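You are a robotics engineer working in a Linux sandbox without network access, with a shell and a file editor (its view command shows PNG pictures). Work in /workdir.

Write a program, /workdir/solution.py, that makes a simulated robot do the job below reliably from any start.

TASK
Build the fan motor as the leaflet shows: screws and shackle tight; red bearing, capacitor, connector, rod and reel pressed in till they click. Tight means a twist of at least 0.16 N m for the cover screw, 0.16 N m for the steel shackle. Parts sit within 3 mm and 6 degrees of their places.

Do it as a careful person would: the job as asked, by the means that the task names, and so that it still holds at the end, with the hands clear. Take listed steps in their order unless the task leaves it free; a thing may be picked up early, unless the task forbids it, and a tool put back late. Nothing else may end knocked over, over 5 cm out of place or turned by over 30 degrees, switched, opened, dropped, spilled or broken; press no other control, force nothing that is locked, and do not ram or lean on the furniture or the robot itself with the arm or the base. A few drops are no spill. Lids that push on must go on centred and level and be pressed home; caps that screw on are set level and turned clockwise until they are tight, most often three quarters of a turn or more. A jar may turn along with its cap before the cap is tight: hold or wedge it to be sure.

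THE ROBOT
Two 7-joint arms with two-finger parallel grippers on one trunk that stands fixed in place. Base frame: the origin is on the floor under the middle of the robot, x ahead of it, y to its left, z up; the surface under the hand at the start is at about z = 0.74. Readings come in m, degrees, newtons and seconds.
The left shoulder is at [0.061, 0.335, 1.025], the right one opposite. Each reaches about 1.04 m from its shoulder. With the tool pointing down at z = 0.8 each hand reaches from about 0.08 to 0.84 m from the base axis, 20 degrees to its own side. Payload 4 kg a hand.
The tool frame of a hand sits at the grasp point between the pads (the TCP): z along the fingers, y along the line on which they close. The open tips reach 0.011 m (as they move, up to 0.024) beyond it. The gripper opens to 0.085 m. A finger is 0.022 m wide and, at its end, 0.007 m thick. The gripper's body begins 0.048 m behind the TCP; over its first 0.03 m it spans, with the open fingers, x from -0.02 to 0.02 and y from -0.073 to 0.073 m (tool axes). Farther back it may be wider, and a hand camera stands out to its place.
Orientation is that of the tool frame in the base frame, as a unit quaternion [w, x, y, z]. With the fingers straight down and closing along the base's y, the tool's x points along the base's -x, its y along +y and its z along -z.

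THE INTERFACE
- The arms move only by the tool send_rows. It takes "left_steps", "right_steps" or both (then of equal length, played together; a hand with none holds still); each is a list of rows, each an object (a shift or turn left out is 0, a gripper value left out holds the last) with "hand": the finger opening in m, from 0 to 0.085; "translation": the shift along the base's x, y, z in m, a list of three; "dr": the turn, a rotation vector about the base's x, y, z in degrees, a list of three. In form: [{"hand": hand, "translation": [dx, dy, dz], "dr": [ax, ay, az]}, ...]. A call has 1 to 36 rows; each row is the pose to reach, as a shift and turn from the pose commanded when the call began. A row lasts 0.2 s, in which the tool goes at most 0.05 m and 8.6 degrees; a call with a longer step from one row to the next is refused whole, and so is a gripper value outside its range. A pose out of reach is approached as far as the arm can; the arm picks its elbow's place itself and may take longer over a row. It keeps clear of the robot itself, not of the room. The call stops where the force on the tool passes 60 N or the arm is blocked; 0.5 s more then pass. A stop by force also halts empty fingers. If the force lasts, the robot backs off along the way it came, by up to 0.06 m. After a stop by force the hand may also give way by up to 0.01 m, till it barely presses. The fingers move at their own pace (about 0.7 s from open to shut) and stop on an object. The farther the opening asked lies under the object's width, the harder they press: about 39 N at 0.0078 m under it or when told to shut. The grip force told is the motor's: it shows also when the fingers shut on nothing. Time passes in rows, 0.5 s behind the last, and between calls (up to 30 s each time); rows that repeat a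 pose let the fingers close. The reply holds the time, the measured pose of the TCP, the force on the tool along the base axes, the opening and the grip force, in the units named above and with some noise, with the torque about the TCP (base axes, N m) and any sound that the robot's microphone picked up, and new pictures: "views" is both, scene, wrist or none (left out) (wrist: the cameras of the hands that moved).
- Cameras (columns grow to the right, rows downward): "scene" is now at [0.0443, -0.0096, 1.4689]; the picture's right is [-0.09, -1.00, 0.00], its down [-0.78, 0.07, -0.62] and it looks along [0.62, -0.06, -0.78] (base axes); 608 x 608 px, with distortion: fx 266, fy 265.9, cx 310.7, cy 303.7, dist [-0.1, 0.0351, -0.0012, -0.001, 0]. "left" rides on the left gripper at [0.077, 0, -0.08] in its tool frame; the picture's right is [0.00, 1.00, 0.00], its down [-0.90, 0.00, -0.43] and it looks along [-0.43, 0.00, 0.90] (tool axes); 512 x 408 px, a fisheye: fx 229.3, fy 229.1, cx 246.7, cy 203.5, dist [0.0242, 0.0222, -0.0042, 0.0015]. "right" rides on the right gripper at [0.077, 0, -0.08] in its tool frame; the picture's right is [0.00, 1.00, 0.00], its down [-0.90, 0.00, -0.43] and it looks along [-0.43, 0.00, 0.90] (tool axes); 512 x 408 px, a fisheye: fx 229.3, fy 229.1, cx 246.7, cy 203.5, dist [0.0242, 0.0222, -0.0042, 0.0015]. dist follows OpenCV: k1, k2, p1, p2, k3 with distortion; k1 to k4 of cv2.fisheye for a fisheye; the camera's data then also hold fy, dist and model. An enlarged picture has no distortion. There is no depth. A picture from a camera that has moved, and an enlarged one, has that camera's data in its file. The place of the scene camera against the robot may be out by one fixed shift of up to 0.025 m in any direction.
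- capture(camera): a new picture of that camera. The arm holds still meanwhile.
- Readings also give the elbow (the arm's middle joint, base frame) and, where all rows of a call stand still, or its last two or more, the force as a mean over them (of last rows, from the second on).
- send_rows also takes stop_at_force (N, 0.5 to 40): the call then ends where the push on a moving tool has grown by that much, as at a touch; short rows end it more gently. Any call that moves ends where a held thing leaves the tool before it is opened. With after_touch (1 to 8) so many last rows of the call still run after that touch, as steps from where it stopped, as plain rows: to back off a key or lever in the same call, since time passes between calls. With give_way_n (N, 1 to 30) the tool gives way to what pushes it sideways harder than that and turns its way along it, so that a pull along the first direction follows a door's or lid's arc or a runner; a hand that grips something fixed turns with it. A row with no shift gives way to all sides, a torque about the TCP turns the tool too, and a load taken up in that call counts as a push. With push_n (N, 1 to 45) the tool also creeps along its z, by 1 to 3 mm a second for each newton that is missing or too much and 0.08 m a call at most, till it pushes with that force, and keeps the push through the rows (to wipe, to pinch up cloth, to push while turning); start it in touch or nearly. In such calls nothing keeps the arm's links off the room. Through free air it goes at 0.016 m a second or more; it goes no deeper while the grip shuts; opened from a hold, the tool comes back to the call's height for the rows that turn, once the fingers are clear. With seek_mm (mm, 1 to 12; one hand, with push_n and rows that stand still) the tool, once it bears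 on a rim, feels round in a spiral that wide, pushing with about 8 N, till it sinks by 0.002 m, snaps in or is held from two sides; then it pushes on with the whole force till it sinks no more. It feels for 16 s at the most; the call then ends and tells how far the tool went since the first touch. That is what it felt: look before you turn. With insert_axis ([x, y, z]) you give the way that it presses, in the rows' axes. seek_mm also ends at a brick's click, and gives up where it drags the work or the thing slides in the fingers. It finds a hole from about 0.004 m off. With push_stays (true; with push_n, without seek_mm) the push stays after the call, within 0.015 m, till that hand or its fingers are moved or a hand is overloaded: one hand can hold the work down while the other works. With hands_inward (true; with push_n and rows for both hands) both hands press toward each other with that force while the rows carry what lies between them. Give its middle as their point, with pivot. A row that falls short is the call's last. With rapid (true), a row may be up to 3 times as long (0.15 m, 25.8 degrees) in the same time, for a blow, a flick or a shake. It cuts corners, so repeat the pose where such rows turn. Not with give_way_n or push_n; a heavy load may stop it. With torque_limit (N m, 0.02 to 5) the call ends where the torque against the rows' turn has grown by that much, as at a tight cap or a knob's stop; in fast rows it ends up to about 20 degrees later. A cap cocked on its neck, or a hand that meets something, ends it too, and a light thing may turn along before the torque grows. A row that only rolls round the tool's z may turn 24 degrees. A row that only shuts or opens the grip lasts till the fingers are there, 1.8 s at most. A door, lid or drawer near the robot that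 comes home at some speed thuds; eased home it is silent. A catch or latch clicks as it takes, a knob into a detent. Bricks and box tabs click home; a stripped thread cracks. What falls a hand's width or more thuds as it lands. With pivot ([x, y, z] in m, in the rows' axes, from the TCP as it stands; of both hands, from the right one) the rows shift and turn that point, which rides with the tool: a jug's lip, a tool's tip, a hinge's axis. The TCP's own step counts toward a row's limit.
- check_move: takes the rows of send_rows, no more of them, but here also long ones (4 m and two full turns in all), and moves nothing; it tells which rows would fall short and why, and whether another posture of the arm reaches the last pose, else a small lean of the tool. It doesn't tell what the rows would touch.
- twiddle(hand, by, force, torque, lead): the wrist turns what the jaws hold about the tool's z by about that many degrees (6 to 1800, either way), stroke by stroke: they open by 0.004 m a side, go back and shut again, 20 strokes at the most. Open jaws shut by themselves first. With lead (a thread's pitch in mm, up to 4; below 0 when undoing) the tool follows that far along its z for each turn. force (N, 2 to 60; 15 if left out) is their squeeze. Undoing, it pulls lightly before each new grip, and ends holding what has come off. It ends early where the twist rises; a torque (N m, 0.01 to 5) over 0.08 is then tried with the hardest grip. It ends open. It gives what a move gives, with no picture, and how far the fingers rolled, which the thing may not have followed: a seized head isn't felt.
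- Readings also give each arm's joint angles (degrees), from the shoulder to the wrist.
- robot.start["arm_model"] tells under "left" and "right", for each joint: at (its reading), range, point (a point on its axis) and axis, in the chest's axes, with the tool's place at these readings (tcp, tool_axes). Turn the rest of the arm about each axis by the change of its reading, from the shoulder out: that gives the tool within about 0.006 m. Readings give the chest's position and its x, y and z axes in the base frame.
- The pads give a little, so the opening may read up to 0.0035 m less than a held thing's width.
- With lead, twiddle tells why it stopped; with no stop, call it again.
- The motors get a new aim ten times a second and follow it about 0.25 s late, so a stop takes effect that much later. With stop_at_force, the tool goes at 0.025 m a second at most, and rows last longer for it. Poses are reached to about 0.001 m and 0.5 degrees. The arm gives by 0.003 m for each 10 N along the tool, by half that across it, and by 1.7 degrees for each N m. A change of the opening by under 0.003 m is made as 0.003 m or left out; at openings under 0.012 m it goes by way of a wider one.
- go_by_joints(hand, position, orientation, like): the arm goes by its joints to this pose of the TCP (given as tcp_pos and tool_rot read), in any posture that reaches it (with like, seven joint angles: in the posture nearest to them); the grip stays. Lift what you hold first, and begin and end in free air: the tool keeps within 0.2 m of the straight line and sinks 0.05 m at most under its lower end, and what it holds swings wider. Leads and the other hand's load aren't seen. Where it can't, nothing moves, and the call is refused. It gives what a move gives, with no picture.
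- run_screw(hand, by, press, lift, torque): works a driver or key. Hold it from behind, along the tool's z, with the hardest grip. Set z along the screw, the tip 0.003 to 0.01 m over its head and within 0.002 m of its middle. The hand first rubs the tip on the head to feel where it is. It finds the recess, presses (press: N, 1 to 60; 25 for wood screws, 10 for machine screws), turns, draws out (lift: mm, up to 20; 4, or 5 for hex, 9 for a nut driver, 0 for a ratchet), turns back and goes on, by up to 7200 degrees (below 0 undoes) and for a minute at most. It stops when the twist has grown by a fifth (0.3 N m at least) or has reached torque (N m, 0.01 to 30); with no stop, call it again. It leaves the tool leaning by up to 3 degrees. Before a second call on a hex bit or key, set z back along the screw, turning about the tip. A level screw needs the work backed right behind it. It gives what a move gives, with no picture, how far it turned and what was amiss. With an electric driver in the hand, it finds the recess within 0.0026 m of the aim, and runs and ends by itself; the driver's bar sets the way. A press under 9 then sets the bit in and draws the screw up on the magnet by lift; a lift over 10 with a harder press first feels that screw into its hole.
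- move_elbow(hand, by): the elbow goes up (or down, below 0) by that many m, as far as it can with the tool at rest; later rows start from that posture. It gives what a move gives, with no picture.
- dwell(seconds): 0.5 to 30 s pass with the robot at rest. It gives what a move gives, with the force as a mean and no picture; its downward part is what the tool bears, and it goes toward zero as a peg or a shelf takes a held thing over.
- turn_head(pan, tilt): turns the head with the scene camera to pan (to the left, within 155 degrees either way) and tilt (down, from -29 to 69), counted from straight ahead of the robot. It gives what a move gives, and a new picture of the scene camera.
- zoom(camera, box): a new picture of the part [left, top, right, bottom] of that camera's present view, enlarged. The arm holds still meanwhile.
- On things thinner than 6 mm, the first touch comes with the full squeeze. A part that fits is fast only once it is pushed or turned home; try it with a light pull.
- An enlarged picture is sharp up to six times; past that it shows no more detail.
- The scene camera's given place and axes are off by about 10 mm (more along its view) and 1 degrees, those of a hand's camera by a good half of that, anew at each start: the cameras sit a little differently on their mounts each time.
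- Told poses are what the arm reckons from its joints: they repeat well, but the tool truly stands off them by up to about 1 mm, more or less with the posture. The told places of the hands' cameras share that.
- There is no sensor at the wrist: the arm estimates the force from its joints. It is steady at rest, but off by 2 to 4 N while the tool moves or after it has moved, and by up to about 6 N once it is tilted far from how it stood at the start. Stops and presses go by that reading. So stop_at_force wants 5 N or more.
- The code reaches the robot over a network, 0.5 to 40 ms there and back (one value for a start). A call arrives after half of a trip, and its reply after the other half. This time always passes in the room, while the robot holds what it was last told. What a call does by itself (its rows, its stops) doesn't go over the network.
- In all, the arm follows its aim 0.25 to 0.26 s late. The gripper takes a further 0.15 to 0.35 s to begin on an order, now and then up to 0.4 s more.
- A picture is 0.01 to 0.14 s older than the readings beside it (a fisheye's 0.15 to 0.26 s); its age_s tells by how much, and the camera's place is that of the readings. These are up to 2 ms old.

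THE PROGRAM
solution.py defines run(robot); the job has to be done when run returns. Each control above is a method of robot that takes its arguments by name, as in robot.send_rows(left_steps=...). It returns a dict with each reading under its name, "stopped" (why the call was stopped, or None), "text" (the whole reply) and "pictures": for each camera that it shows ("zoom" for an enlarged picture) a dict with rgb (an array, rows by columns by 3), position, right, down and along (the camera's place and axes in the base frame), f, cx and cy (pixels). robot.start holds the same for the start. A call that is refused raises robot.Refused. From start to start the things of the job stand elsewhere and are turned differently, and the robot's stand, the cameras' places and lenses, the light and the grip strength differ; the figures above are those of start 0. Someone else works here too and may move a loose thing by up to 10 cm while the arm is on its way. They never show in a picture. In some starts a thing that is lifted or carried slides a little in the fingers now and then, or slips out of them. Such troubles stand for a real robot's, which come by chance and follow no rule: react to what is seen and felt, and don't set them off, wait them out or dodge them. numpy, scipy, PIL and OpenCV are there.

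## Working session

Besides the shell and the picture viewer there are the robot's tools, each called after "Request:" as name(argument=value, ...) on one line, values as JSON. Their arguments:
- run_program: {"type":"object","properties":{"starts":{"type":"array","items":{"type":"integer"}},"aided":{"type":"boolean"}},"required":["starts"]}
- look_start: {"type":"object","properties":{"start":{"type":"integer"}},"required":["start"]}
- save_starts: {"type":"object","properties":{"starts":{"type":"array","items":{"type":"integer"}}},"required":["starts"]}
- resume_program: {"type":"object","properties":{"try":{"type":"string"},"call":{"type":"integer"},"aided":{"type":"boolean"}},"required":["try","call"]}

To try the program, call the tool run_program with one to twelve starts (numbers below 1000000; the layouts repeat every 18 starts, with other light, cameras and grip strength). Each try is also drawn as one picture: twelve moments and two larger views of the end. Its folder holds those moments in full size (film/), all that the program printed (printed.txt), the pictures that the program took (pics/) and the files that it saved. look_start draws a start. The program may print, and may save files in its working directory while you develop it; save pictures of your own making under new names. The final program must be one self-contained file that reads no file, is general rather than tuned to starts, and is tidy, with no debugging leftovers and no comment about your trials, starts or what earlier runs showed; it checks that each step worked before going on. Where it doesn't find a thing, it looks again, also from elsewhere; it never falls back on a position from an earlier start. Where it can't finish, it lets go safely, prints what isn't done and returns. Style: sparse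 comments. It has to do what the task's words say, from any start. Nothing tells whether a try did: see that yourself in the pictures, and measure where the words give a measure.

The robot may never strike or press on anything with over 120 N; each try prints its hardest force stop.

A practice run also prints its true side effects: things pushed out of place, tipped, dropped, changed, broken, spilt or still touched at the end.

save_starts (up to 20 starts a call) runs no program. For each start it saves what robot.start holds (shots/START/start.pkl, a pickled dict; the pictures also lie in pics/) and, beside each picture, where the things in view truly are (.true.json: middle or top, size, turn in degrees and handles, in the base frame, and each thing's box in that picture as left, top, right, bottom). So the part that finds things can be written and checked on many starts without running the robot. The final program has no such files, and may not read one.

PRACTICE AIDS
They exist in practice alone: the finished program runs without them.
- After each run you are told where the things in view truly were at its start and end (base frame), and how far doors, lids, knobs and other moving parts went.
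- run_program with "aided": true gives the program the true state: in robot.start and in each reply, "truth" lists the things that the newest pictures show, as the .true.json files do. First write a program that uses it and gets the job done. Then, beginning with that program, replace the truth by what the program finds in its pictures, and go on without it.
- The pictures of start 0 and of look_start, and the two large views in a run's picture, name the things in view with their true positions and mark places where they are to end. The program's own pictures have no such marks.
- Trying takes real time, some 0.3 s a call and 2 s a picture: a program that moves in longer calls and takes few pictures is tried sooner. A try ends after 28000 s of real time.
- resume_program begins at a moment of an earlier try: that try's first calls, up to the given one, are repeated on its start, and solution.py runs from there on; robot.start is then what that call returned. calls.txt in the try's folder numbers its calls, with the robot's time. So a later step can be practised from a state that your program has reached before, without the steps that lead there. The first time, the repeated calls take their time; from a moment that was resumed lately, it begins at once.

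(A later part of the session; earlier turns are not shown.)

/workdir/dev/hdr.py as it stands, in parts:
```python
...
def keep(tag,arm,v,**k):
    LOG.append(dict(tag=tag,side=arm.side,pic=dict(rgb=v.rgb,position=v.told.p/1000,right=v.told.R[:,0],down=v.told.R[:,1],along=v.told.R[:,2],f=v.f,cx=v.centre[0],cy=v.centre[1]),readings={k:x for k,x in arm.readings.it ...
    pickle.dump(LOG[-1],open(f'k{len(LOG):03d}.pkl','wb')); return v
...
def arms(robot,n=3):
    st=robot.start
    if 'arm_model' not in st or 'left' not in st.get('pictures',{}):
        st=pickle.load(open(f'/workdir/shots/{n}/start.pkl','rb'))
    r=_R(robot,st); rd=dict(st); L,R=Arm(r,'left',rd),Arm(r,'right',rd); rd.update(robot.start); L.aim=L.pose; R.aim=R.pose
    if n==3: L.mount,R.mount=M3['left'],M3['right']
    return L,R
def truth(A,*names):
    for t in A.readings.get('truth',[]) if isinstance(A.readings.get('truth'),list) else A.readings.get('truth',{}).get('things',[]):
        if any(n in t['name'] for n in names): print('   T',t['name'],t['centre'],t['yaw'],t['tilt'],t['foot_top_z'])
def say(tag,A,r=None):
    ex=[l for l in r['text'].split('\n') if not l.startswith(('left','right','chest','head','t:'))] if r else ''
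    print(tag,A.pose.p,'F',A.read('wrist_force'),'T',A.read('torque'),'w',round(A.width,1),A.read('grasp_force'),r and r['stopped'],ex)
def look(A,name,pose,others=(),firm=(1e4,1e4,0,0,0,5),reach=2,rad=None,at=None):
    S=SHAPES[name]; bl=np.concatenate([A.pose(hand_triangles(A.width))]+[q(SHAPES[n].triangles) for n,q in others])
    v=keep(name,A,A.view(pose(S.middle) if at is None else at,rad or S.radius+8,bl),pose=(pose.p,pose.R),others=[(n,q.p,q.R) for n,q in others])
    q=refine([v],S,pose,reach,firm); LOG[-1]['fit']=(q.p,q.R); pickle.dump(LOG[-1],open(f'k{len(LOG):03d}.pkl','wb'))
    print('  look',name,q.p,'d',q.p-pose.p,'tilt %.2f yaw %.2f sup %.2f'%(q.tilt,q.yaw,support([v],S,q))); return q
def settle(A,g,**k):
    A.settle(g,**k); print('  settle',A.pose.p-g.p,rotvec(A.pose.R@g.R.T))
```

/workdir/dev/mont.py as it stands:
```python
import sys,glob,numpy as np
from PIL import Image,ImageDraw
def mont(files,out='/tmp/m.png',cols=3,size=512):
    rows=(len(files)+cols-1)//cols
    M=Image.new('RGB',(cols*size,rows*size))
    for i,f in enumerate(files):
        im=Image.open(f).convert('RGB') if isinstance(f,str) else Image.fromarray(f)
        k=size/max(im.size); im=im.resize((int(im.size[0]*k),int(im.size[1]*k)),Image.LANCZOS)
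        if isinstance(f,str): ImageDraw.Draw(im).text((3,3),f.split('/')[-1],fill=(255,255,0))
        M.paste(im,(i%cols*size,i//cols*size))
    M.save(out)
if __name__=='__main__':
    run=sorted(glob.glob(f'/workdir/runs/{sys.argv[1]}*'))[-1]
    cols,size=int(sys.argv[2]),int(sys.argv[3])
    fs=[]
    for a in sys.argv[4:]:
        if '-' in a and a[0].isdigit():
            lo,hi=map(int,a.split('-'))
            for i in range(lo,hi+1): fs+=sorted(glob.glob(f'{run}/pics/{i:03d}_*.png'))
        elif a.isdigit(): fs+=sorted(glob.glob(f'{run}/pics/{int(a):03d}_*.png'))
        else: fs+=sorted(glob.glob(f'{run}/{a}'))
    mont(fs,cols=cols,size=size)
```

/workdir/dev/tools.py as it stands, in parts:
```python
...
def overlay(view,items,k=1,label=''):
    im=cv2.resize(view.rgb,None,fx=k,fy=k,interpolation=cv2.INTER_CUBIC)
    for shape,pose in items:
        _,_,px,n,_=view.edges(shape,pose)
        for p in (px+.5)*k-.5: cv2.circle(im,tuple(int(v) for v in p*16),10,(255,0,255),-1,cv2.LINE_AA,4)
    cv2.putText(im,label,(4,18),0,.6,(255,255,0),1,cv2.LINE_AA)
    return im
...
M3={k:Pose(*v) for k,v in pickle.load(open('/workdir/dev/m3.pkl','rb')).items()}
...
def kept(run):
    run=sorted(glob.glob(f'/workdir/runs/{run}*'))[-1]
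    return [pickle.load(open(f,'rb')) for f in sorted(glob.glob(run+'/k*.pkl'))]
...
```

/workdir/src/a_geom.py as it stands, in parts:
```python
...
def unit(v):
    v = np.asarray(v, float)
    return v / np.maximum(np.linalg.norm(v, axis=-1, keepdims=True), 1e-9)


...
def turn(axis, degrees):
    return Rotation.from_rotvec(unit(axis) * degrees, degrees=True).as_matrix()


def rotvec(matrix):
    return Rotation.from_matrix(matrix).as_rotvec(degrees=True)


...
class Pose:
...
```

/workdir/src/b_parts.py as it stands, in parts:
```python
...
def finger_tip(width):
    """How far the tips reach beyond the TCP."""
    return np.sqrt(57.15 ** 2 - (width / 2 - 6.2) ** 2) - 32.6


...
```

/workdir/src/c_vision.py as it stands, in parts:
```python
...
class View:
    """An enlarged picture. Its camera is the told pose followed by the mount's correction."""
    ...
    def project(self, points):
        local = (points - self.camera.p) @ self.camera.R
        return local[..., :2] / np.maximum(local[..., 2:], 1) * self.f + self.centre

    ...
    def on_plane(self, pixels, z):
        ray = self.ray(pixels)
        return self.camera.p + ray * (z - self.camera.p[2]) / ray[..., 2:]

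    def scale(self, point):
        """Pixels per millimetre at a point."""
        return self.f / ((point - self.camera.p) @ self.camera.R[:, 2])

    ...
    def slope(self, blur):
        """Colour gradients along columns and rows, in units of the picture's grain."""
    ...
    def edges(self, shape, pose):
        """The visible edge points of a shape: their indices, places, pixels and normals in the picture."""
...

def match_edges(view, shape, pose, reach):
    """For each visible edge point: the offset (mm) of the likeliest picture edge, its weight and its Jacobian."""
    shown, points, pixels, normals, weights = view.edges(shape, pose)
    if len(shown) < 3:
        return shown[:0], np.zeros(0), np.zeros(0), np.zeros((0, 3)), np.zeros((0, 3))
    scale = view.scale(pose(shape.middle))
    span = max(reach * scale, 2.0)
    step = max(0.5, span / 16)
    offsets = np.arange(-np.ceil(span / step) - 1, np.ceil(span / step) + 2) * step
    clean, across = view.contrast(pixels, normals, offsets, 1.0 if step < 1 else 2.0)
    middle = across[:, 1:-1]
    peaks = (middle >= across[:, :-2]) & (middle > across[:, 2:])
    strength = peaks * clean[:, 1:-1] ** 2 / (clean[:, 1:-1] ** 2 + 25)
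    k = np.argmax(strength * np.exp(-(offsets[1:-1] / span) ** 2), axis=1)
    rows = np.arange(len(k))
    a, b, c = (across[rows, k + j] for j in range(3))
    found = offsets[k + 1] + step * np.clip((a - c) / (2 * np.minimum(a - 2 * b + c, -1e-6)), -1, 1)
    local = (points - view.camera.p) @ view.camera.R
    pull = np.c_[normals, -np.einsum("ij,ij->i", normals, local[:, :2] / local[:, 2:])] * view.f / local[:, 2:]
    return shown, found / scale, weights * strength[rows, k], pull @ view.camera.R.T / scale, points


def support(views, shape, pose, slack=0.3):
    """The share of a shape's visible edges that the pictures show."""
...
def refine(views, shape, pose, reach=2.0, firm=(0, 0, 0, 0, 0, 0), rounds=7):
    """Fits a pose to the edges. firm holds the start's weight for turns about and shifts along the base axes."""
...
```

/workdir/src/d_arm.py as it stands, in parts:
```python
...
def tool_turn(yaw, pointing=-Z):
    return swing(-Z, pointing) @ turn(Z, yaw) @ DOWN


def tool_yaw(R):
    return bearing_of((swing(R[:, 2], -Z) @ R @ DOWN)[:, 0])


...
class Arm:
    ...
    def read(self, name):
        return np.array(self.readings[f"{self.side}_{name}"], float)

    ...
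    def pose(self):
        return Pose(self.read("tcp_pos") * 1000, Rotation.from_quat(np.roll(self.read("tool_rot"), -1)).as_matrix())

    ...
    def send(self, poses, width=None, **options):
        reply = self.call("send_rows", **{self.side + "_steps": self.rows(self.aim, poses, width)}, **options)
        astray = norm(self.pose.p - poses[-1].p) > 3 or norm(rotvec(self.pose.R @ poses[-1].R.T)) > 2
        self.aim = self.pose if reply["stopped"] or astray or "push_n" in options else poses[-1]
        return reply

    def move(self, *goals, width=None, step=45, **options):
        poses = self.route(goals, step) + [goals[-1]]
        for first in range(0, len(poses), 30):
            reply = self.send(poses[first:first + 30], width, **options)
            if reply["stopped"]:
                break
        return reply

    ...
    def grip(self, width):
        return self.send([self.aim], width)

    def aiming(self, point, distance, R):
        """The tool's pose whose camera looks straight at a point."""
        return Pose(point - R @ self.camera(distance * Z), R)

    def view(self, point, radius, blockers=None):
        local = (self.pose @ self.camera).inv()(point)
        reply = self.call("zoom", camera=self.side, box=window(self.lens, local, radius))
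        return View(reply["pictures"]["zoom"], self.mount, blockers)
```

Request:
resume_program(try="015_start3", call=234, aided=true)

```text
start 3: the program ran to its end; ended at 462 s after 10 calls; force stops 0; side effects: cf driver is still touched; picture: runs/016_start3/film.png
truly, at the start (base frame, m): rotor ring middle [0.404, 0.21, 0.759], turned -90.0 degrees; copper stator middle [0.554, 0.09, 0.802], turned -90.0 degrees; brass spacer middle [0.414, -0.231, 0.756], turned -7.0 degrees; blue bearing middle [0.584, -0.09, 0.757], turned -90.0 degrees; top motor cover middle [0.522, -0.365, 0.769], turned -90.0 degrees; white bracket middle [0.384, 0.06, 0.763], turned -90.0 degrees; brown canopy middle [0.567, 0.315, 0.789], turned 169.0 degrees; red bearing middle [0.584, -0.025, 0.757], turned -90.0 degrees; yellow capacitor middle [0.487, -0.233, 0.76], turned 24.0 degrees; green connector middle [0.299, -0.178, 0.754], turned -180.0 degrees; short down rod middle [0.584, -0.215, 0.821], turned -90.0 degrees; steel shackle middle [0.394, -0.445, 0.777], turned -90.0 degrees; rubber reel middle [0.394, -0.39, 0.769], turned -90.0 degrees; cross screwdriver middle [0.337, -0.365, 0.767], turned -90.0 degrees; lower motor cover middle [0.427, -0.09, 0.766], turned -90.0 degrees; fan job board middle [0.469, -0.09, 0.754], turned -90.0 degrees
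truly, at the end (base frame, m): copper stator middle [0.435, -0.089, 0.805], turned -91.0 degrees; blue bearing middle [0.435, -0.09, 0.805], turned -90.0 degrees; top motor cover middle [0.427, -0.09, 0.798], turned -91.0 degrees; white bracket middle [0.384, 0.06, 0.763], turned -90.0 degrees; brown canopy middle [0.567, 0.315, 0.789], turned 169.0 degrees; cover screw middle [0.614, -0.13, 0.755], turned 41.0 degrees; cover screw middle [0.35, -0.089, 0.783], turned -150.0 degrees; cover screw middle [0.519, -0.491, 0.743], turned -170.0 degrees; yellow capacitor middle [0.487, -0.233, 0.76], turned -177.0 degrees; green connector middle [0.298, -0.178, 0.753], turned 180.0 degrees; short down rod middle [0.584, -0.215, 0.821], turned -90.0 degrees; steel shackle middle [0.394, -0.445, 0.777], turned -90.0 degrees; rubber reel middle [0.394, -0.39, 0.769], turned -90.0 degrees; cross screwdriver middle [0.352, -0.086, 0.894], turned 23.0 degrees; lower motor cover middle [0.427, -0.089, 0.766], turned -90.0 degrees; fan job board middle [0.469, -0.09, 0.754], turned -90.0 degrees
  look screw [349.64 -88.65 778.  ] d [0.14 0.35 0.  ] tilt 0.00 yaw 0.00 sup 0.63
  settle [-0.84 -0.75 -0.  ] [0.23 0.11 0.11]
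   T cover screw [0.614, -0.13, 0.755] 41.0 78 [0.748, 0.763]
   T cover screw [0.35, -0.089, 0.786] -89.0 0 [0.778, 0.794]
   T cross screwdriver [0.35, -0.094, 0.901] -100.0 87 [0.798, 1.004]
run [347.9 -87.9 974.2] F [ 0.8 -0.9 -2.3] T [ 0.07 -0.11 -0.04] w 29.7 36.0 None ['turned: 513.0']
107.09902310371399 406.5 [-0.    0.02 -1.  ] [347.17 -86.89 793.9 ]
   T cover screw [0.614, -0.13, 0.755] 41.0 78 [0.748, 0.763]
   T cover screw [0.35, -0.089, 0.785] -54.0 0 [0.777, 0.793]
   T cross screwdriver [0.351, -0.085, 0.896] 30.0 86 [0.793, 0.999]
run [347.9 -88.6 972.1] F [-1.  -0.2 -1.3] T [ 0.   -0.15  0.01] w 29.7 36.0 None ['turned: 834.0']
87.71891212463379 461.5 [-0.    0.03 -1.  ] [347.01 -85.73 791.82]
   T cover screw [0.614, -0.13, 0.755] 41.0 78 [0.748, 0.763]
   T cover screw [0.35, -0.089, 0.783] -150.0 0 [0.775, 0.791]
   T cross screwdriver [0.352, -0.086, 0.894] 23.0 86 [0.791, 0.997]
```

```bash
cd /workdir; tail -3 runs/016*/calls.txt; cat > solution.py <<'E'
exec(open('/workdir/dev/hdr.py').read())
def run(robot):
    L,R=arms(robot)
    rel=np.array([-1.4,-1.1,180.3]); head=np.array([349.5,-89,794]); Rm=tool_turn(180)
    s=look(L,'screw',Pose(head-Z*16),reach=2,firm=(1e4,1e4,1e4,0,0,1e4),rad=20); head=s.p+Z*16
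    P=lambda yaw,z:Pose(np.r_[head[:2],z]-tool_turn(yaw)@rel,tool_turn(yaw))
    y0=265; top=794
    L.move(P(180,top+10),P(y0,top+10)); settle(L,P(y0,top+2)); print(L.read('joint angles'))
    for i in range(11):
        t=time.time()
        L.send([P(y0,z) for z in (top-1,top-3,top-5,top-5)]); a=(L.pose(rel)-np.r_[head[:2],0],L.read('wrist_force'),L.read('torque')[2])
        r=L.send([P(y0-22.9*k,top-5-.05*k) for k in range(1,13)],torque_limit=.3)
        y=tool_yaw(L.pose.R); print(i,*a,'|',L.pose(rel)-np.r_[head[:2],0],L.read('wrist_force'),L.read('torque')[2],round(y,1),r['stopped'],L.read('joint angles')[6],round(time.time()-t,1),r['t']); 
        if 'heard' in r['text']: print(r['text'])
        print('     ',[(x['yaw'],x['foot_top_z']) for x in L.readings['truth'] if x['name']=='cover screw' and abs(x['centre'][0]-.35)<.01])
        if r['stopped']: break
        top-=.6
        L.send([P(y0-275,top),P(y0-275,top+3)]+[P(y0-275+22.9*k,top+3) for k in range(1,13)]+[P(y0,top+2)])
        if i%3==0: keep('tip',L,L.view(head,20))
    keep('tip',L,L.view(head,20)); truth(L,'screw')
E
```

```text
242 406.5 s zoom
243 461.5 s run_screw
244 461.5 s zoom
```

Request:
resume_program(try="016_start3", call=235, aided=true)

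```text
start 3: the program crashed; ended at 433 s after 34 calls; force stops 0; side effects: cf driver is still touched; picture: runs/017_start3/film.png
truly, at the start (base frame, m): rotor ring middle [0.404, 0.21, 0.759], turned -90.0 degrees; copper stator middle [0.554, 0.09, 0.802], turned -90.0 degrees; brass spacer middle [0.414, -0.231, 0.756], turned -7.0 degrees; blue bearing middle [0.584, -0.09, 0.757], turned -90.0 degrees; top motor cover middle [0.522, -0.365, 0.769], turned -90.0 degrees; white bracket middle [0.384, 0.06, 0.763], turned -90.0 degrees; brown canopy middle [0.567, 0.315, 0.789], turned 169.0 degrees; red bearing middle [0.584, -0.025, 0.757], turned -90.0 degrees; yellow capacitor middle [0.487, -0.233, 0.76], turned 24.0 degrees; green connector middle [0.299, -0.178, 0.754], turned -180.0 degrees; short down rod middle [0.584, -0.215, 0.821], turned -90.0 degrees; steel shackle middle [0.394, -0.445, 0.777], turned -90.0 degrees; rubber reel middle [0.394, -0.39, 0.769], turned -90.0 degrees; cross screwdriver middle [0.337, -0.365, 0.767], turned -90.0 degrees; lower motor cover middle [0.427, -0.09, 0.766], turned -90.0 degrees; fan job board middle [0.469, -0.09, 0.754], turned -90.0 degrees
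truly, at the end (base frame, m): copper stator middle [0.435, -0.089, 0.804], turned -91.0 degrees; blue bearing middle [0.435, -0.089, 0.805], turned -91.0 degrees; top motor cover middle [0.427, -0.09, 0.798], turned -91.0 degrees; white bracket middle [0.384, 0.06, 0.763], turned -90.0 degrees; brown canopy middle [0.567, 0.315, 0.789], turned 169.0 degrees; cover screw middle [0.614, -0.13, 0.755], turned 41.0 degrees; cover screw middle [0.35, -0.089, 0.781], turned -88.0 degrees; yellow capacitor middle [0.487, -0.233, 0.76], turned -178.0 degrees; green connector middle [0.299, -0.178, 0.753], turned 180.0 degrees; short down rod middle [0.584, -0.215, 0.821], turned -90.0 degrees; steel shackle middle [0.394, -0.445, 0.777], turned -90.0 degrees; rubber reel middle [0.394, -0.39, 0.769], turned -90.0 degrees; cross screwdriver middle [0.354, -0.088, 0.889], turned -14.0 degrees; lower motor cover middle [0.427, -0.089, 0.766], turned -90.0 degrees; fan job board middle [0.469, -0.09, 0.754], turned -90.0 degrees
sup 0.64
  settle [-0.19 -0.19  0.1 ] [-0.23  0.25 -0.11]
[  62.9   30.3   13.3   79.3   -7.4   71.3 -133.9]
0 [  0.09  -0.62 791.2 ] [-0.1  0.9  4.3] -0.05 | [  1.6   -1.   790.41] [ 0.8 -2.4  3.4] -0.14 -9.8 None 94.3 13.1 353.6
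      [(3.0, [0.777, 0.793])]
1 [  0.17  -1.13 790.71] [-1.3 -1.4  5.1] -0.04 | [  0.51  -0.67 790.21] [-1.9  0.   4.1] -0.12 -10.0 None 95.3 11.8 364.3
      [(93.0, [0.777, 0.793])]
2 [  0.52  -0.03 790.2 ] [-0.2 -0.4  4. ] -0.01 | [ -0.11  -0.51 789.6 ] [ 0.7 -1.3  3. ] -0.11 -10.1 None 93.6 12.6 374.8
      [(-177.0, [0.776, 0.792])]
3 [  0.07   0.06 789.7 ] [0.3 0.4 4.8] -0.11 | [ -0.39  -0.21 789.1 ] [-0.4 -0.7  3.2] -0.18 -9.9 None 94.0 11.7 385.2
      [(-87.0, [0.776, 0.792])]
4 [  0.58   0.44 789.29] [-0.9 -0.3  4.7] -0.04 | [ -1.01   0.05 788.6 ] [-1.3 -0.8  4.2] -0.15 -10.0 None 95.8 13.9 395.6
      [(3.0, [0.775, 0.791])]
5 [  0.25   1.31 788.69] [-1.9 -0.1  4.6] 0.1 | [ -1.23   0.24 788.09] [-0.4 -0.4  3. ] 0.0 -9.8 None 95.5 12.6 406.2
      [(92.0, [0.774, 0.79])]
6 [ -0.15   1.43 788.2 ] [0.6 1.1 6.7] -0.13 | [ -0.87   0.11 787.69] [ 0.1 -1.   5. ] -0.18 -9.8 None 94.5 18.3 416.7
      [(-179.0, [0.774, 0.79])]
7 [  0.13   0.92 787.7 ] [0.  0.4 6.2] -0.07 | [ -1.37  -0.19 786.89] [-1.1 -0.3  6.5] -0.1 -9.6 None 96.8 20.1 427.1
      [(-88.0, [0.773, 0.789])]
Traceback (most recent call last):
  File "/workdir/src/d_arm.py", line 62, in call
    reply = getattr(self.robot, name)(**arguments)
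Refused: row 1 steps farther than a row can; nothing moved

During handling of the above exception, another exception occurred:

Traceback (most recent call last):
  File "solution.py", line 12, in run
    r=L.send([P(y0-22.9*k,top-5-.05*k) for k in range(1,13)],torque_limit=.3)
  File "/workdir/src/d_arm.py", line 101, in send
    reply = self.call("send_rows", **{self.side + "_steps": self.rows(self.aim, poses, width)}, **options)
  File "/workdir/src/d_arm.py", line 64, in call
    raise Trouble(f"{name} was refused: {refusal}")
<run_path>.Trouble: send_rows was refused: row 1 steps farther than a row can; nothing moved
```

```bash
cd /workdir; tail -3 runs/017*/calls.txt; sed -i 's/> 3 or norm(rotvec(self.pose.R @ poses\[-1\].R.T)) > 2/> 15 or norm(rotvec(self.pose.R @ poses[-1].R.T)) > 6/' src/d_arm.py; cat > solution.py <<'E'
exec(open('/workdir/dev/hdr.py').read())
def run(robot):
    L,R=arms(robot)
    rel=np.array([-1.4,-1.1,180.3]); head=np.array([349.6,-88.7,794])
    P=lambda yaw,z:Pose(np.r_[head[:2],z]-tool_turn(yaw)@rel,tool_turn(yaw))
    y0=265; print(L.pose(rel),tool_yaw(L.pose.R))
    L.send([P(y0,z) for z in (788,786,784,782.5,782.5)])
    for k in range(1,26):
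        r=L.send([P(y0-8*k+4,782.5),P(y0-8*k,782.5)])
        print(8*k,round(y0-tool_yaw(L.pose.R)%360,1),L.pose(rel)-np.r_[head[:2],0],L.read('wrist_force'),L.read('torque'),round(L.width,1),[(x['yaw'],x['foot_top_z'][1]) for x in L.readings['truth'] if (x['name']=='cover screw' and abs(x['centre'][0]-.35)<.01) or 'motor cover' in x['name']],[l for l in r['text'].split('\n') if 'heard' in l])
        if k==1: L.view(head,20)
E
```

```text
266 427.1 s send_rows
267 432.0 s send_rows
268 433.4 s send_rows
```

Request:
resume_program(try="017_start3", call=267, aided=true)

```text
start 3: the program ran to its end; ended at 457 s after 27 calls; force stops 0; side effects: cf driver is still touched; picture: runs/018_start3/film.png
truly, at the start (base frame, m): rotor ring middle [0.404, 0.21, 0.759], turned -90.0 degrees; copper stator middle [0.554, 0.09, 0.802], turned -90.0 degrees; brass spacer middle [0.414, -0.231, 0.756], turned -7.0 degrees; blue bearing middle [0.584, -0.09, 0.757], turned -90.0 degrees; top motor cover middle [0.522, -0.365, 0.769], turned -90.0 degrees; white bracket middle [0.384, 0.06, 0.763], turned -90.0 degrees; brown canopy middle [0.567, 0.315, 0.789], turned 169.0 degrees; red bearing middle [0.584, -0.025, 0.757], turned -90.0 degrees; yellow capacitor middle [0.487, -0.233, 0.76], turned 24.0 degrees; green connector middle [0.299, -0.178, 0.754], turned -180.0 degrees; short down rod middle [0.584, -0.215, 0.821], turned -90.0 degrees; steel shackle middle [0.394, -0.445, 0.777], turned -90.0 degrees; rubber reel middle [0.394, -0.39, 0.769], turned -90.0 degrees; cross screwdriver middle [0.337, -0.365, 0.767], turned -90.0 degrees; lower motor cover middle [0.427, -0.09, 0.766], turned -90.0 degrees; fan job board middle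 [0.469, -0.09, 0.754], turned -90.0 degrees
truly, at the end (base frame, m): copper stator middle [0.435, -0.089, 0.804], turned -91.0 degrees; blue bearing middle [0.434, -0.09, 0.805], turned -91.0 degrees; top motor cover middle [0.427, -0.09, 0.798], turned -91.0 degrees; white bracket middle [0.384, 0.06, 0.763], turned -90.0 degrees; brown canopy middle [0.567, 0.315, 0.789], turned 169.0 degrees; cover screw middle [0.614, -0.13, 0.755], turned 41.0 degrees; cover screw middle [0.35, -0.089, 0.781], turned 81.0 degrees; yellow capacitor middle [0.487, -0.233, 0.76], turned -179.0 degrees; green connector middle [0.298, -0.178, 0.753], turned 180.0 degrees; short down rod middle [0.584, -0.215, 0.821], turned -90.0 degrees; steel shackle middle [0.394, -0.445, 0.777], turned -90.0 degrees; rubber reel middle [0.394, -0.39, 0.769], turned -90.0 degrees; cross screwdriver middle [0.345, -0.089, 0.888], turned 142.0 degrees; lower motor cover middle [0.427, -0.089, 0.766], turned -90.0 degrees; fan job board middle [0.469, -0.09, 0.754], turned -90.0 degrees
0.88   0.5  787.  ] [0.6 1.3 6.4] [ 0.06 -0.06 -0.03] 29.7 [(-91.0, 0.816), (-136.0, 0.789), (-90.0, 0.781)] []
56 55.9 [  1.19   0.27 787.  ] [0.1 1.  7.7] [ 0.05 -0.22 -0.09] 29.7 [(-91.0, 0.816), (-144.0, 0.789), (-90.0, 0.781)] []
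64 63.9 [  1.31   0.05 787.  ] [0.4 1.3 6.8] [ 0.06 -0.23 -0.05] 29.7 [(-91.0, 0.816), (-152.0, 0.789), (-90.0, 0.781)] []
72 71.8 [  1.4    0.43 787.1 ] [-0.9 -0.9  7.7] [ 0.14 -0.4  -0.03] 29.7 [(-91.0, 0.816), (-160.0, 0.789), (-90.0, 0.781)] []
80 79.6 [  1.27   0.38 787.01] [-0.1  0.3  7.4] [ 0.06 -0.33 -0.02] 29.7 [(-91.0, 0.816), (-168.0, 0.789), (-90.0, 0.781)] []
88 87.7 [  1.41  -0.04 786.8 ] [0.3 0.6 6.5] [ 0.01 -0.26 -0.15] 29.7 [(-91.0, 0.816), (-176.0, 0.789), (-90.0, 0.781)] []
96 95.7 [  1.49   0.01 786.8 ] [ 0.8 -0.5  7.2] [ 0.22 -0.13 -0.08] 29.7 [(-91.0, 0.816), (176.0, 0.789), (-90.0, 0.781)] []
104 103.8 [  1.64   0.07 786.7 ] [-0.6  0.9  6.8] [-0.04 -0.34 -0.11] 29.7 [(-91.0, 0.816), (168.0, 0.789), (-90.0, 0.781)] []
112 112.0 [  1.24  -0.2  786.9 ] [-0.1 -1.3  7.4] [ 0.1  -0.23 -0.16] 29.7 [(-91.0, 0.816), (160.0, 0.789), (-90.0, 0.781)] []
120 119.6 [  1.22  -0.06 786.9 ] [1.2 0.6 7.5] [-0.01 -0.35 -0.11] 29.7 [(-91.0, 0.816), (152.0, 0.789), (-90.0, 0.781)] []
128 127.8 [  1.36  -0.2  787.  ] [ 0.5 -0.8  7.5] [ 0.17 -0.05 -0.11] 29.7 [(-91.0, 0.816), (144.0, 0.789), (-90.0, 0.781)] []
136 135.9 [  1.36  -0.33 787.01] [ 0.5 -1.1  6.2] [ 0.07 -0.12  0.  ] 29.7 [(-91.0, 0.816), (136.0, 0.789), (-90.0, 0.781)] []
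144 143.7 [  1.33  -0.41 786.9 ] [ 0.  -0.2  5.4] [ 0.08 -0.23 -0.12] 29.7 [(-91.0, 0.816), (128.0, 0.789), (-90.0, 0.781)] []
152 151.5 [  1.16  -0.87 786.9 ] [ 0.4 -0.6  7.1] [ 0.04 -0.31 -0.12] 29.7 [(-91.0, 0.816), (124.0, 0.789), (-90.0, 0.781)] []
160 160.0 [  1.03  -0.84 786.81] [ 0.5 -0.1  7.1] [-0.2   0.05 -0.2 ] 29.7 [(-91.0, 0.816), (119.0, 0.789), (-90.0, 0.781)] []
168 167.6 [  0.37  -0.74 786.8 ] [ 0.3 -0.4  5.3] [-0.12 -0.08  0.07] 29.7 [(-91.0, 0.816), (112.0, 0.789), (-90.0, 0.781)] []
176 175.4 [  0.77  -0.77 786.8 ] [-0.5 -1.5  6.3] [-0.07 -0.09  0.  ] 29.7 [(-91.0, 0.816), (105.0, 0.789), (-90.0, 0.781)] []
184 183.3 [  0.63  -0.75 786.8 ] [-0.1 -0.2  7.4] [-0.06 -0.07  0.13] 29.7 [(-91.0, 0.816), (97.0, 0.789), (-90.0, 0.781)] []
192 191.3 [  0.86  -0.71 786.81] [-2.1  0.2  7.5] [-0.05 -0.16  0.12] 29.7 [(-91.0, 0.816), (89.0, 0.789), (-90.0, 0.781)] []
200 199.3 [  0.69  -0.79 786.81] [ 0.4 -1.7  6.4] [0.11 0.07 0.31] 29.7 [(-91.0, 0.816), (81.0, 0.789), (-90.0, 0.781)] []
```

```bash
cd /workdir; tail -1 runs/018*/calls.txt; cat > solution.py <<'E'
exec(open('/workdir/dev/hdr.py').read())
def run(robot):
    L,R=arms(robot)
    rel=np.array([-1.4,-1.1,180.3]); head=np.array([349.6,-88.7,794])
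    P=lambda yaw,z:Pose(np.r_[head[:2],z]-tool_turn(yaw)@rel,tool_turn(yaw))
    y0=265; L.aim=P(y0-200,782.5)
    for k in range(26,42):
        r=L.send([P(y0-8*k+4,782.5),P(y0-8*k,782.5)]+[P(y0-8*k,782.5)]*3)
        print(8*k,round((y0-tool_yaw(L.pose.R))%360,1),L.pose(rel)-np.r_[head[:2],0],L.read('wrist_force')[2],L.read('torque')[2],round(L.width,1),[(x['yaw'],x['foot_top_z'][1]) for x in L.readings['truth'] if (x['name']=='cover screw' and abs(x['centre'][0]-.35)<.01)],[l for l in r['text'].split('\n') if 'heard' in l])
    print(r['text'])
E
```

```text
294 457.4 s send_rows
```

Request:
resume_program(try="018_start3", call=294, aided=true)

```text
start 3: the program ran to its end; ended at 482 s after 16 calls; force stops 0; side effects: cf driver is still touched; picture: runs/019_start3/film.png
truly, at the start (base frame, m): rotor ring middle [0.404, 0.21, 0.759], turned -90.0 degrees; copper stator middle [0.554, 0.09, 0.802], turned -90.0 degrees; brass spacer middle [0.414, -0.231, 0.756], turned -7.0 degrees; blue bearing middle [0.584, -0.09, 0.757], turned -90.0 degrees; top motor cover middle [0.522, -0.365, 0.769], turned -90.0 degrees; white bracket middle [0.384, 0.06, 0.763], turned -90.0 degrees; brown canopy middle [0.567, 0.315, 0.789], turned 169.0 degrees; red bearing middle [0.584, -0.025, 0.757], turned -90.0 degrees; yellow capacitor middle [0.487, -0.233, 0.76], turned 24.0 degrees; green connector middle [0.299, -0.178, 0.754], turned -180.0 degrees; short down rod middle [0.584, -0.215, 0.821], turned -90.0 degrees; steel shackle middle [0.394, -0.445, 0.777], turned -90.0 degrees; rubber reel middle [0.394, -0.39, 0.769], turned -90.0 degrees; cross screwdriver middle [0.337, -0.365, 0.767], turned -90.0 degrees; lower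 motor cover middle [0.427, -0.09, 0.766], turned -90.0 degrees; fan job board middle [0.469, -0.09, 0.754], turned -90.0 degrees
truly, at the end (base frame, m): copper stator middle [0.435, -0.091, 0.805], turned -109.0 degrees; blue bearing middle [0.435, -0.092, 0.805], turned -108.0 degrees; top motor cover middle [0.427, -0.09, 0.798], turned -109.0 degrees; white bracket middle [0.384, 0.06, 0.763], turned -90.0 degrees; brown canopy middle [0.567, 0.315, 0.789], turned 169.0 degrees; cover screw middle [0.614, -0.13, 0.755], turned 41.0 degrees; yellow capacitor middle [0.487, -0.233, 0.76], turned -177.0 degrees; green connector middle [0.298, -0.178, 0.753], turned 180.0 degrees; short down rod middle [0.584, -0.215, 0.821], turned -90.0 degrees; steel shackle middle [0.394, -0.445, 0.777], turned -90.0 degrees; rubber reel middle [0.394, -0.39, 0.769], turned -90.0 degrees; cross screwdriver middle [0.355, -0.074, 0.888], turned 65.0 degrees; lower motor cover middle [0.428, -0.089, 0.766], turned -108.0 degrees; fan job board middle [0.469, -0.09, 0.754], turned -90.0 degrees
208 207.4 [  0.74  -0.66 786.91] 6.7 0.25 29.7 [] []
216 215.1 [  0.4   -0.56 786.9 ] 6.7 0.27 29.7 [] []
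224 223.1 [  0.31  -0.05 786.9 ] 5.4 0.32 29.7 [] []
232 231.0 [  0.71   1.03 786.81] 7.1 0.37 29.7 [] []
240 238.8 [  0.35   2.17 786.7 ] 5.6 0.31 29.7 [] []
248 246.7 [  0.4    2.58 786.6 ] 6.9 0.52 29.3 [] []
256 254.7 [  0.4    2.21 786.6 ] 6.6 0.4 29.3 [] []
264 262.5 [  0.08   2.15 786.7 ] 6.9 0.51 29.3 [] []
272 270.4 [  0.14   2.45 786.7 ] 7.5 0.64 29.3 [] []
280 278.6 [  0.12   2.38 786.69] 7.3 0.62 29.7 [] []
288 285.8 [  0.39   2.81 786.69] 9.7 0.8 29.7 [] []
296 293.8 [  0.21   2.35 786.59] 8.2 1.08 29.9 [] []
304 301.8 [  1.33   5.03 786.3 ] 5.3 0.74 29.9 [] []
312 309.9 [  2.35   5.23 786.1 ] 6.5 0.95 30.4 [] []
320 317.9 [  3.73   6.47 785.71] 6.8 0.77 30.8 [] []
328 326.2 [  3.45   5.95 785.5 ] 4.7 0.75 30.8 [] []
t: 482.3
left_tcp_pos: [0.3515, -0.0841, 0.9658]
left_tool_rot: [0.0, 0.509, 0.861, 0.01]
left_wrist_force: [2.4, 4.3, 4.7]
left_mean force: [2.21, 4.75, 5.74]
left_torque: [0.67, -0.25, 0.75]
left_gripper_width: 0.0308
left_grasp_force: 35.9
left_joint angles: [40.0, 33.5, -26.2, 79.2, 16.0, 71.5, 173.5]
left_elbow: [0.2401, 0.1869, 1.377]
right_tcp_pos: [0.4002, -0.3996, 1.0797]
right_tool_rot: [0.002, 1.0, -0.001, -0.001]
right_wrist_force: [0.4, -1.0, 0.7]
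right_mean force: [0.4, -1.01, 0.67]
right_torque: [0.19, -0.05, -0.1]
right_gripper_width: 0.0548
right_grasp_force: 0.0
right_joint angles: [7.9, 4.9, 21.7, 95.5, -1.6, 80.0, 13.9]
right_elbow: [0.0989, -0.3299, 1.444]
left joints allow a turn about the tool's z of: [30.0, -360.0]
chest position: [0.0001, 0.0001, 1.0247]
chest axes: [[1.0, 0.0, 0.0], [0.0, 1.0, -0.0001], [0.0, 0.0001, 1.0]]
head pan, tilt: [-5.1, 52.6]
```

```bash
cd /workdir; python3 - <<'E'
s=open('src/c_vision.py').read()
s=s.replace('''def match_edges(''','''def edge_maps(view, zoom):
    """For eight directions, how near each pixel of the shrunk picture is to an edge across that direction."""
    gx, gy = view.slope(1.0 if zoom > 0.4 else 2.0)
    xx, xy, yy = (gx * gx).sum(2), (gx * gy).sum(2), (gy * gy).sum(2)
    grid = np.mgrid[:view.size[1], :view.size[0]].astype(np.float32)
    maps = []
    for a in np.radians(np.arange(8) * 22.5):
        c, s = float(np.cos(a)), float(np.sin(a))
        power = np.maximum(c * c * xx + 2 * c * s * xy + s * s * yy, 0)
        across, along = np.sqrt(power), np.sqrt(np.maximum(xx + yy - power, 0))
        ahead, behind = (cv2.remap(across, grid[1] + k * c, grid[0] + k * s, cv2.INTER_LINEAR) for k in (1, -1))
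        clean = np.maximum(across - along, 0) ** 2 * (across >= np.maximum(ahead, behind))
        ridge = cv2.dilate(clean / (clean + 25), np.ones((2 * int(0.9 / zoom) + 1,) * 2, np.uint8))
        maps.append(cv2.GaussianBlur(cv2.resize(ridge, None, fx=zoom, fy=zoom, interpolation=cv2.INTER_AREA), (0, 0), 0.9))
    maps = np.array(maps)
    return maps - np.array([cv2.blur(m, (15, 15)) for m in maps]) * 0.5


def sweep(view, shape, poses, span, cell):
    """Slides each pose by up to span over the picture. Returns the best places with their scores, best first."""
    zoom = min(1.0, 1 / (cell * view.scale(poses[0](shape.middle))))
    steps = int(np.ceil(span * view.scale(poses[0](shape.middle)) * zoom))
    maps = np.pad(edge_maps(view, zoom), ((0, 0), (steps, steps + 1), (steps, steps + 1)))
    found = []
    for pose in poses:
        _, _, pixels, normals, weights = view.edges(shape, pose)
        if weights.sum() < shape.radius:
            continue
        every = len(weights) // 200 + 1
        channels = np.round(np.degrees(np.arctan2(normals[:, 1], normals[:, 0])) / 22.5).astype(int) % 8
        cells = np.round((pixels + 0.5) * zoom - 0.5).astype(int)
        score = sum(w * maps[k, v:v + 2 * steps + 1, u:u + 2 * steps + 1]
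                    for w, k, (u, v) in zip(weights[::every], channels[::every], cells[::every]))
        shift = (np.array(np.unravel_index(score.argmax(), score.shape))[::-1] - steps) / zoom
        middle = pose(shape.middle)
        place = view.on_plane(view.project(middle) + shift, middle[2])
        found.append((score.max() / (weights[::every].sum() + shape.radius / every), pose + (place - middle)))
    return sorted(found, key=lambda f: -f[0])


def match_edges(''')
open('src/c_vision.py','w').write(s)
E
cat > solution.py <<'E'
exec(open('/workdir/dev/hdr.py').read())
def run(robot):
    L,R=arms(robot); Rm=tool_turn(90)
    L.move(L.aim+Z*20,step=10); L.move(L.aim+Z*60,Pose((400,60,1080),tool_turn(180)))
    d0=Pose((337,-467.5,758.5),turn(X,3.1)@np.c_[-Z,-X,Y]); G=Pose((337,-344,779.6),Rm); relR=G.inv()@d0
    HR=Pose((400,-30,1000),tool_turn(90,unit([0,1,-1]))); d=HR@relR
    L.move(Pose(d((0,0,180.3)),tool_turn(180,-d.R[:,2])))
    R.move(HR-HR.R[:,2]*60,width=55); look(R,'driver',d,reach=4,firm=(1,1,1,0,1,1),at=d((0,0,110)),rad=60)
    R.move(HR,step=15); say('R',R,R.grip(15)); say('L',L,L.grip(55)); L.move(L.aim-L.aim.R[:,2]*80,Pose((384,60,950),tool_turn(90)))
    R.move(G+Z*180,G+Z*20); say('down',R,R.move(G+Z*.5,step=5,stop_at_force=8)); R.grip(50); R.move(G+Z*120); truth(R,'driver')
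    for n,c in (('capacitor',(487,-233,760)),('connector',(299,-178,754))):
        for yaw in (90,180):
            R.move(R.aiming(np.array(c,float),250,tool_turn(yaw))); keep(n,R,R.view(np.array(c,float),35))
    R.move(Pose((400,-400,1080),tool_turn(180)))
    A=L; Rm=tool_turn(270); b=Pose((384,60,754.4))
    g=lambda q:Pose(q.p+Z*(10.3+finger_tip(23)),Rm)
    A.move(g(b)+Z*60,width=38); b=look(A,'bracket',b,reach=3,firm=(1e4,1e4,0,0,0,1e4))
    A.move(g(b)+Z*15); settle(A,g(b)+Z*1,sway=(1,1,.5)); say('grip',A,A.grip(14)); rel=A.pose.inv()@b
    A.move(A.aim+Z*50,step=20); A.move(A.aim+Z*80,Pose((434,-89.5,905),Rm))
    held=look(A,'bracket',A.pose@rel,firm=(.1,.1,0,0,0,0)); rel=A.pose.inv()@held
    c=look(A,'cover',Pose((434.2,-89.9,781.4)),[('bracket',held)],firm=(1e3,1e3,0,0,0,5))
    G=Pose(c.p,turn(Z,c.yaw))@rel.inv()
    settle(A,G+Z*75); keep('x',A,A.view(c.p+Z*75,50)); say('ins',A,A.move(G+Z*28,step=6,stop_at_force=7)); print((A.pose@rel).p); A.grip(36); A.move(A.aim+Z*70); truth(A,'bracket','stator')
    look(A,'bracket',Pose(c.p+Z*34),reach=5,firm=(1,1,0,0,0,0))
    L.move(Pose((400,400,1080),tool_turn(180)))
E
```

```text
(no output)
```

Request:
resume_program(try="018_start3", call=293, aided=true)

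```text
start 3: the program ran to its end; ended at 531 s after 42 calls; force stops 0; side effects: none; picture: runs/020_start3/film.png
truly, at the start (base frame, m): rotor ring middle [0.404, 0.21, 0.759], turned -90.0 degrees; copper stator middle [0.554, 0.09, 0.802], turned -90.0 degrees; brass spacer middle [0.414, -0.231, 0.756], turned -7.0 degrees; blue bearing middle [0.584, -0.09, 0.757], turned -90.0 degrees; top motor cover middle [0.522, -0.365, 0.769], turned -90.0 degrees; white bracket middle [0.384, 0.06, 0.763], turned -90.0 degrees; brown canopy middle [0.567, 0.315, 0.789], turned 169.0 degrees; red bearing middle [0.584, -0.025, 0.757], turned -90.0 degrees; yellow capacitor middle [0.487, -0.233, 0.76], turned 24.0 degrees; green connector middle [0.299, -0.178, 0.754], turned -180.0 degrees; short down rod middle [0.584, -0.215, 0.821], turned -90.0 degrees; steel shackle middle [0.394, -0.445, 0.777], turned -90.0 degrees; rubber reel middle [0.394, -0.39, 0.769], turned -90.0 degrees; cross screwdriver middle [0.337, -0.365, 0.767], turned -90.0 degrees; lower motor cover middle [0.427, -0.09, 0.766], turned -90.0 degrees; fan job board middle [0.469, -0.09, 0.754], turned -90.0 degrees
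truly, at the end (base frame, m): copper stator middle [0.435, -0.089, 0.804], turned -92.0 degrees; top motor cover middle [0.427, -0.089, 0.798], turned -92.0 degrees; white bracket middle [0.434, -0.089, 0.82], turned -91.0 degrees; brown canopy middle [0.567, 0.315, 0.789], turned 169.0 degrees; cover screw middle [0.614, -0.13, 0.755], turned 41.0 degrees; yellow capacitor middle [0.487, -0.233, 0.76], turned -174.0 degrees; green connector middle [0.298, -0.178, 0.753], turned 180.0 degrees; short down rod middle [0.584, -0.215, 0.821], turned -90.0 degrees; steel shackle middle [0.394, -0.445, 0.777], turned -90.0 degrees; rubber reel middle [0.394, -0.39, 0.769], turned -90.0 degrees; cross screwdriver middle [0.338, -0.374, 0.767], turned -90.0 degrees; lower motor cover middle [0.427, -0.089, 0.766], turned -91.0 degrees
  look driver [ 398.16 -102.44  897.75] d [-1.84 -0.03  0.  ] tilt 41.90 yaw 89.92 sup 0.26
R [ 399.7  -29.7 1000. ] F [-1.2 -2.8 -0.6] T [0.34 0.3  0.15] w 31.2 36.0 None []
L [ 399.6   18.1 1028.3] F [-0.6  1.3  1. ] T [-0.14  0.05  0.01] w 55.2 0.1 None []
down [ 337.6 -344.8  782.9] F [0.5 0.  1.1] T [0.13 0.03 0.12] w 31.2 35.1 stopped in row 5 (right hand): the force on the tool changed by as much as was asked; the commanded pose now lies on the row's line, as far along as the tool got ["stopped in row 5 (right hand): the force on the tool changed by as much as was asked; the commanded pose now lies on the row's line, as far along as the tool got"]
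   T cross screwdriver [0.338, -0.374, 0.767] -90.0 0 [0.752, 0.783]
  look bracket [383.77  60.51 754.4 ] d [-0.23  0.51  0.  ] tilt 0.00 yaw -0.77 sup 0.40
  settle [ 0.53  0.19 -0.  ] [-0.08 -0.08 -0.08]
grip [384.3  60.7 790.1] F [-1.3  0.7  0.1] T [-0.1  -0.3  -0.03] w 22.0 35.3 None []
  look bracket [432.49 -90.72 870.49] d [ 0.02 -0.33  0.59] tilt 0.28 yaw -0.57 sup 0.33
  look cover [433.79 -88.47 781.42] d [-0.41  1.43  0.02] tilt 0.00 yaw -1.37 sup 0.45
  settle [-0.29  0.73  0.16] [ 0.12 -0.38  0.39]
ins [434.5 -88.  846.8] F [-0.3  0.4  5.3] T [-0.09 -0.11  0.03] w 22.0 35.5 None []
[433.93 -88.36 811.69]
   T copper stator [0.435, -0.089, 0.804] -92.0 0 [0.757, 0.852]
   T white bracket [0.434, -0.089, 0.82] -91.0 0 [0.811, 0.83]
  look bracket [433.9  -88.28 811.14] d [ 0.11  0.18 -4.28] tilt 0.38 yaw -1.40 sup 0.44
```

```bash
cd /workdir; cat > /tmp/a.py <<'E'
exec(open('/workdir/dev/tools.py').read())
K=kept('020'); o=[]
FACES=[np.eye(3),turn(X,180),turn(X,90),turn(X,-90),turn(Y,90),turn(Y,-90)]
for n,c,ids in (('capacitor',(487,-233),(1,2)),('connector',(299,-178),(3,4))):
    S=SHAPES[n]; V=[View(K[i]['pic'],M3['right']) for i in ids]
    t=time.time(); poses=[]
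    for F in FACES:
      for tilt in ((0,) if n=='capacitor' else (0,-12,-24,-36)):
        for yaw in range(0,180 if tilt==0 else 360,12):
            R=turn(Y,tilt)@turn(Z,yaw)@F; q=Pose(-R@S.middle,R); q=q+np.r_[c,(752 if n=='capacitor' else 742)-q(S.corners)[:,2].min()]; poses.append(q)
    f=sweep(V[0],S,poses,8,.7); print(len(poses),time.time()-t)
    res=[]
    for s,q in f[:8]:
        q=refine(V,S,q,3); res.append((support(V,S,q),q)); print(round(s,2),round(res[-1][0],2),q(S.middle),q.R[:,2],q.R[:,0])
    q=max(res,key=lambda r:r[0])[1]; print(n,q.p.tolist(),rotvec(q.R).tolist())
    o+=[overlay(v,[(S,q)]) for v in V]
o+=[K[i]['pic']['rgb'] for i in (6,8)]+[overlay(View(K[9]['pic'],M3['left']),[(SHAPES['bracket'],Pose(*K[9]['fit']))])]
mont(o,cols=4,size=480)
E
python3 /tmp/a.py
```

```text
90 0.17743349075317383
0.47 0.65 [ 485.91 -232.86  759.6 ] [-0.7   0.71  0.03] [ 0.71  0.71 -0.  ]
0.44 0.6 [ 485.95 -232.9   759.6 ] [ 0.7  -0.71 -0.03] [ 0.71  0.71 -0.  ]
0.29 0.35 [ 483.14 -235.5   764.97] [-0.03 -0.07 -1.  ] [ 0.7   0.71 -0.07]
0.27 0.6 [ 485.95 -232.9   759.6 ] [ 0.7  -0.71 -0.03] [ 0.71  0.71 -0.  ]
0.26 0.34 [ 478.89 -233.09  760.52] [0.71 0.7  0.  ] [-0.7   0.71  0.03]
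0.26 0.31 [ 483.13 -235.5   765.01] [0.03 0.07 1.  ] [ 0.7   0.71 -0.07]
0.26 0.65 [ 485.91 -232.86  759.6 ] [-0.7   0.71  0.03] [ 0.71  0.71 -0.  ]
0.25 0.34 [ 478.86 -233.13  760.52] [-0.71 -0.7  -0.  ] [-0.7   0.71  0.03]
capacitor [495.09276915309607, -242.0977929006084, 759.1935194836932] [-83.33566006609239, -34.30675595308347, 35.500869784858715]
630 0.7683663368225098
0.45 0.51 [ 298.06 -178.36  753.05] [-0.65  0.66 -0.38] [-0.58 -0.75 -0.31]
0.45 0.51 [ 298.06 -178.36  753.05] [-0.65  0.66 -0.38] [0.58 0.75 0.31]
0.45 0.43 [ 298.05 -178.32  753.  ] [ 0.64 -0.65  0.41] [-0.57 -0.76 -0.31]
0.45 0.43 [ 298.05 -178.32  753.  ] [ 0.64 -0.65  0.41] [0.57 0.76 0.31]
0.45 0.51 [ 298.06 -178.36  753.05] [-0.65  0.66 -0.38] [-0.58 -0.75 -0.31]
0.45 0.51 [ 298.06 -178.36  753.05] [-0.65  0.66 -0.38] [0.58 0.75 0.31]
0.43 0.43 [ 298.05 -178.32  753.  ] [ 0.64 -0.65  0.41] [0.57 0.76 0.31]
0.43 0.43 [ 298.05 -178.32  753.  ] [ 0.64 -0.65  0.41] [-0.57 -0.76 -0.31]
connector [303.9161485154272, -184.29840898226243, 756.4982920164173] [-95.63327062668048, -60.35955037980325, 16.149333566859024]
```

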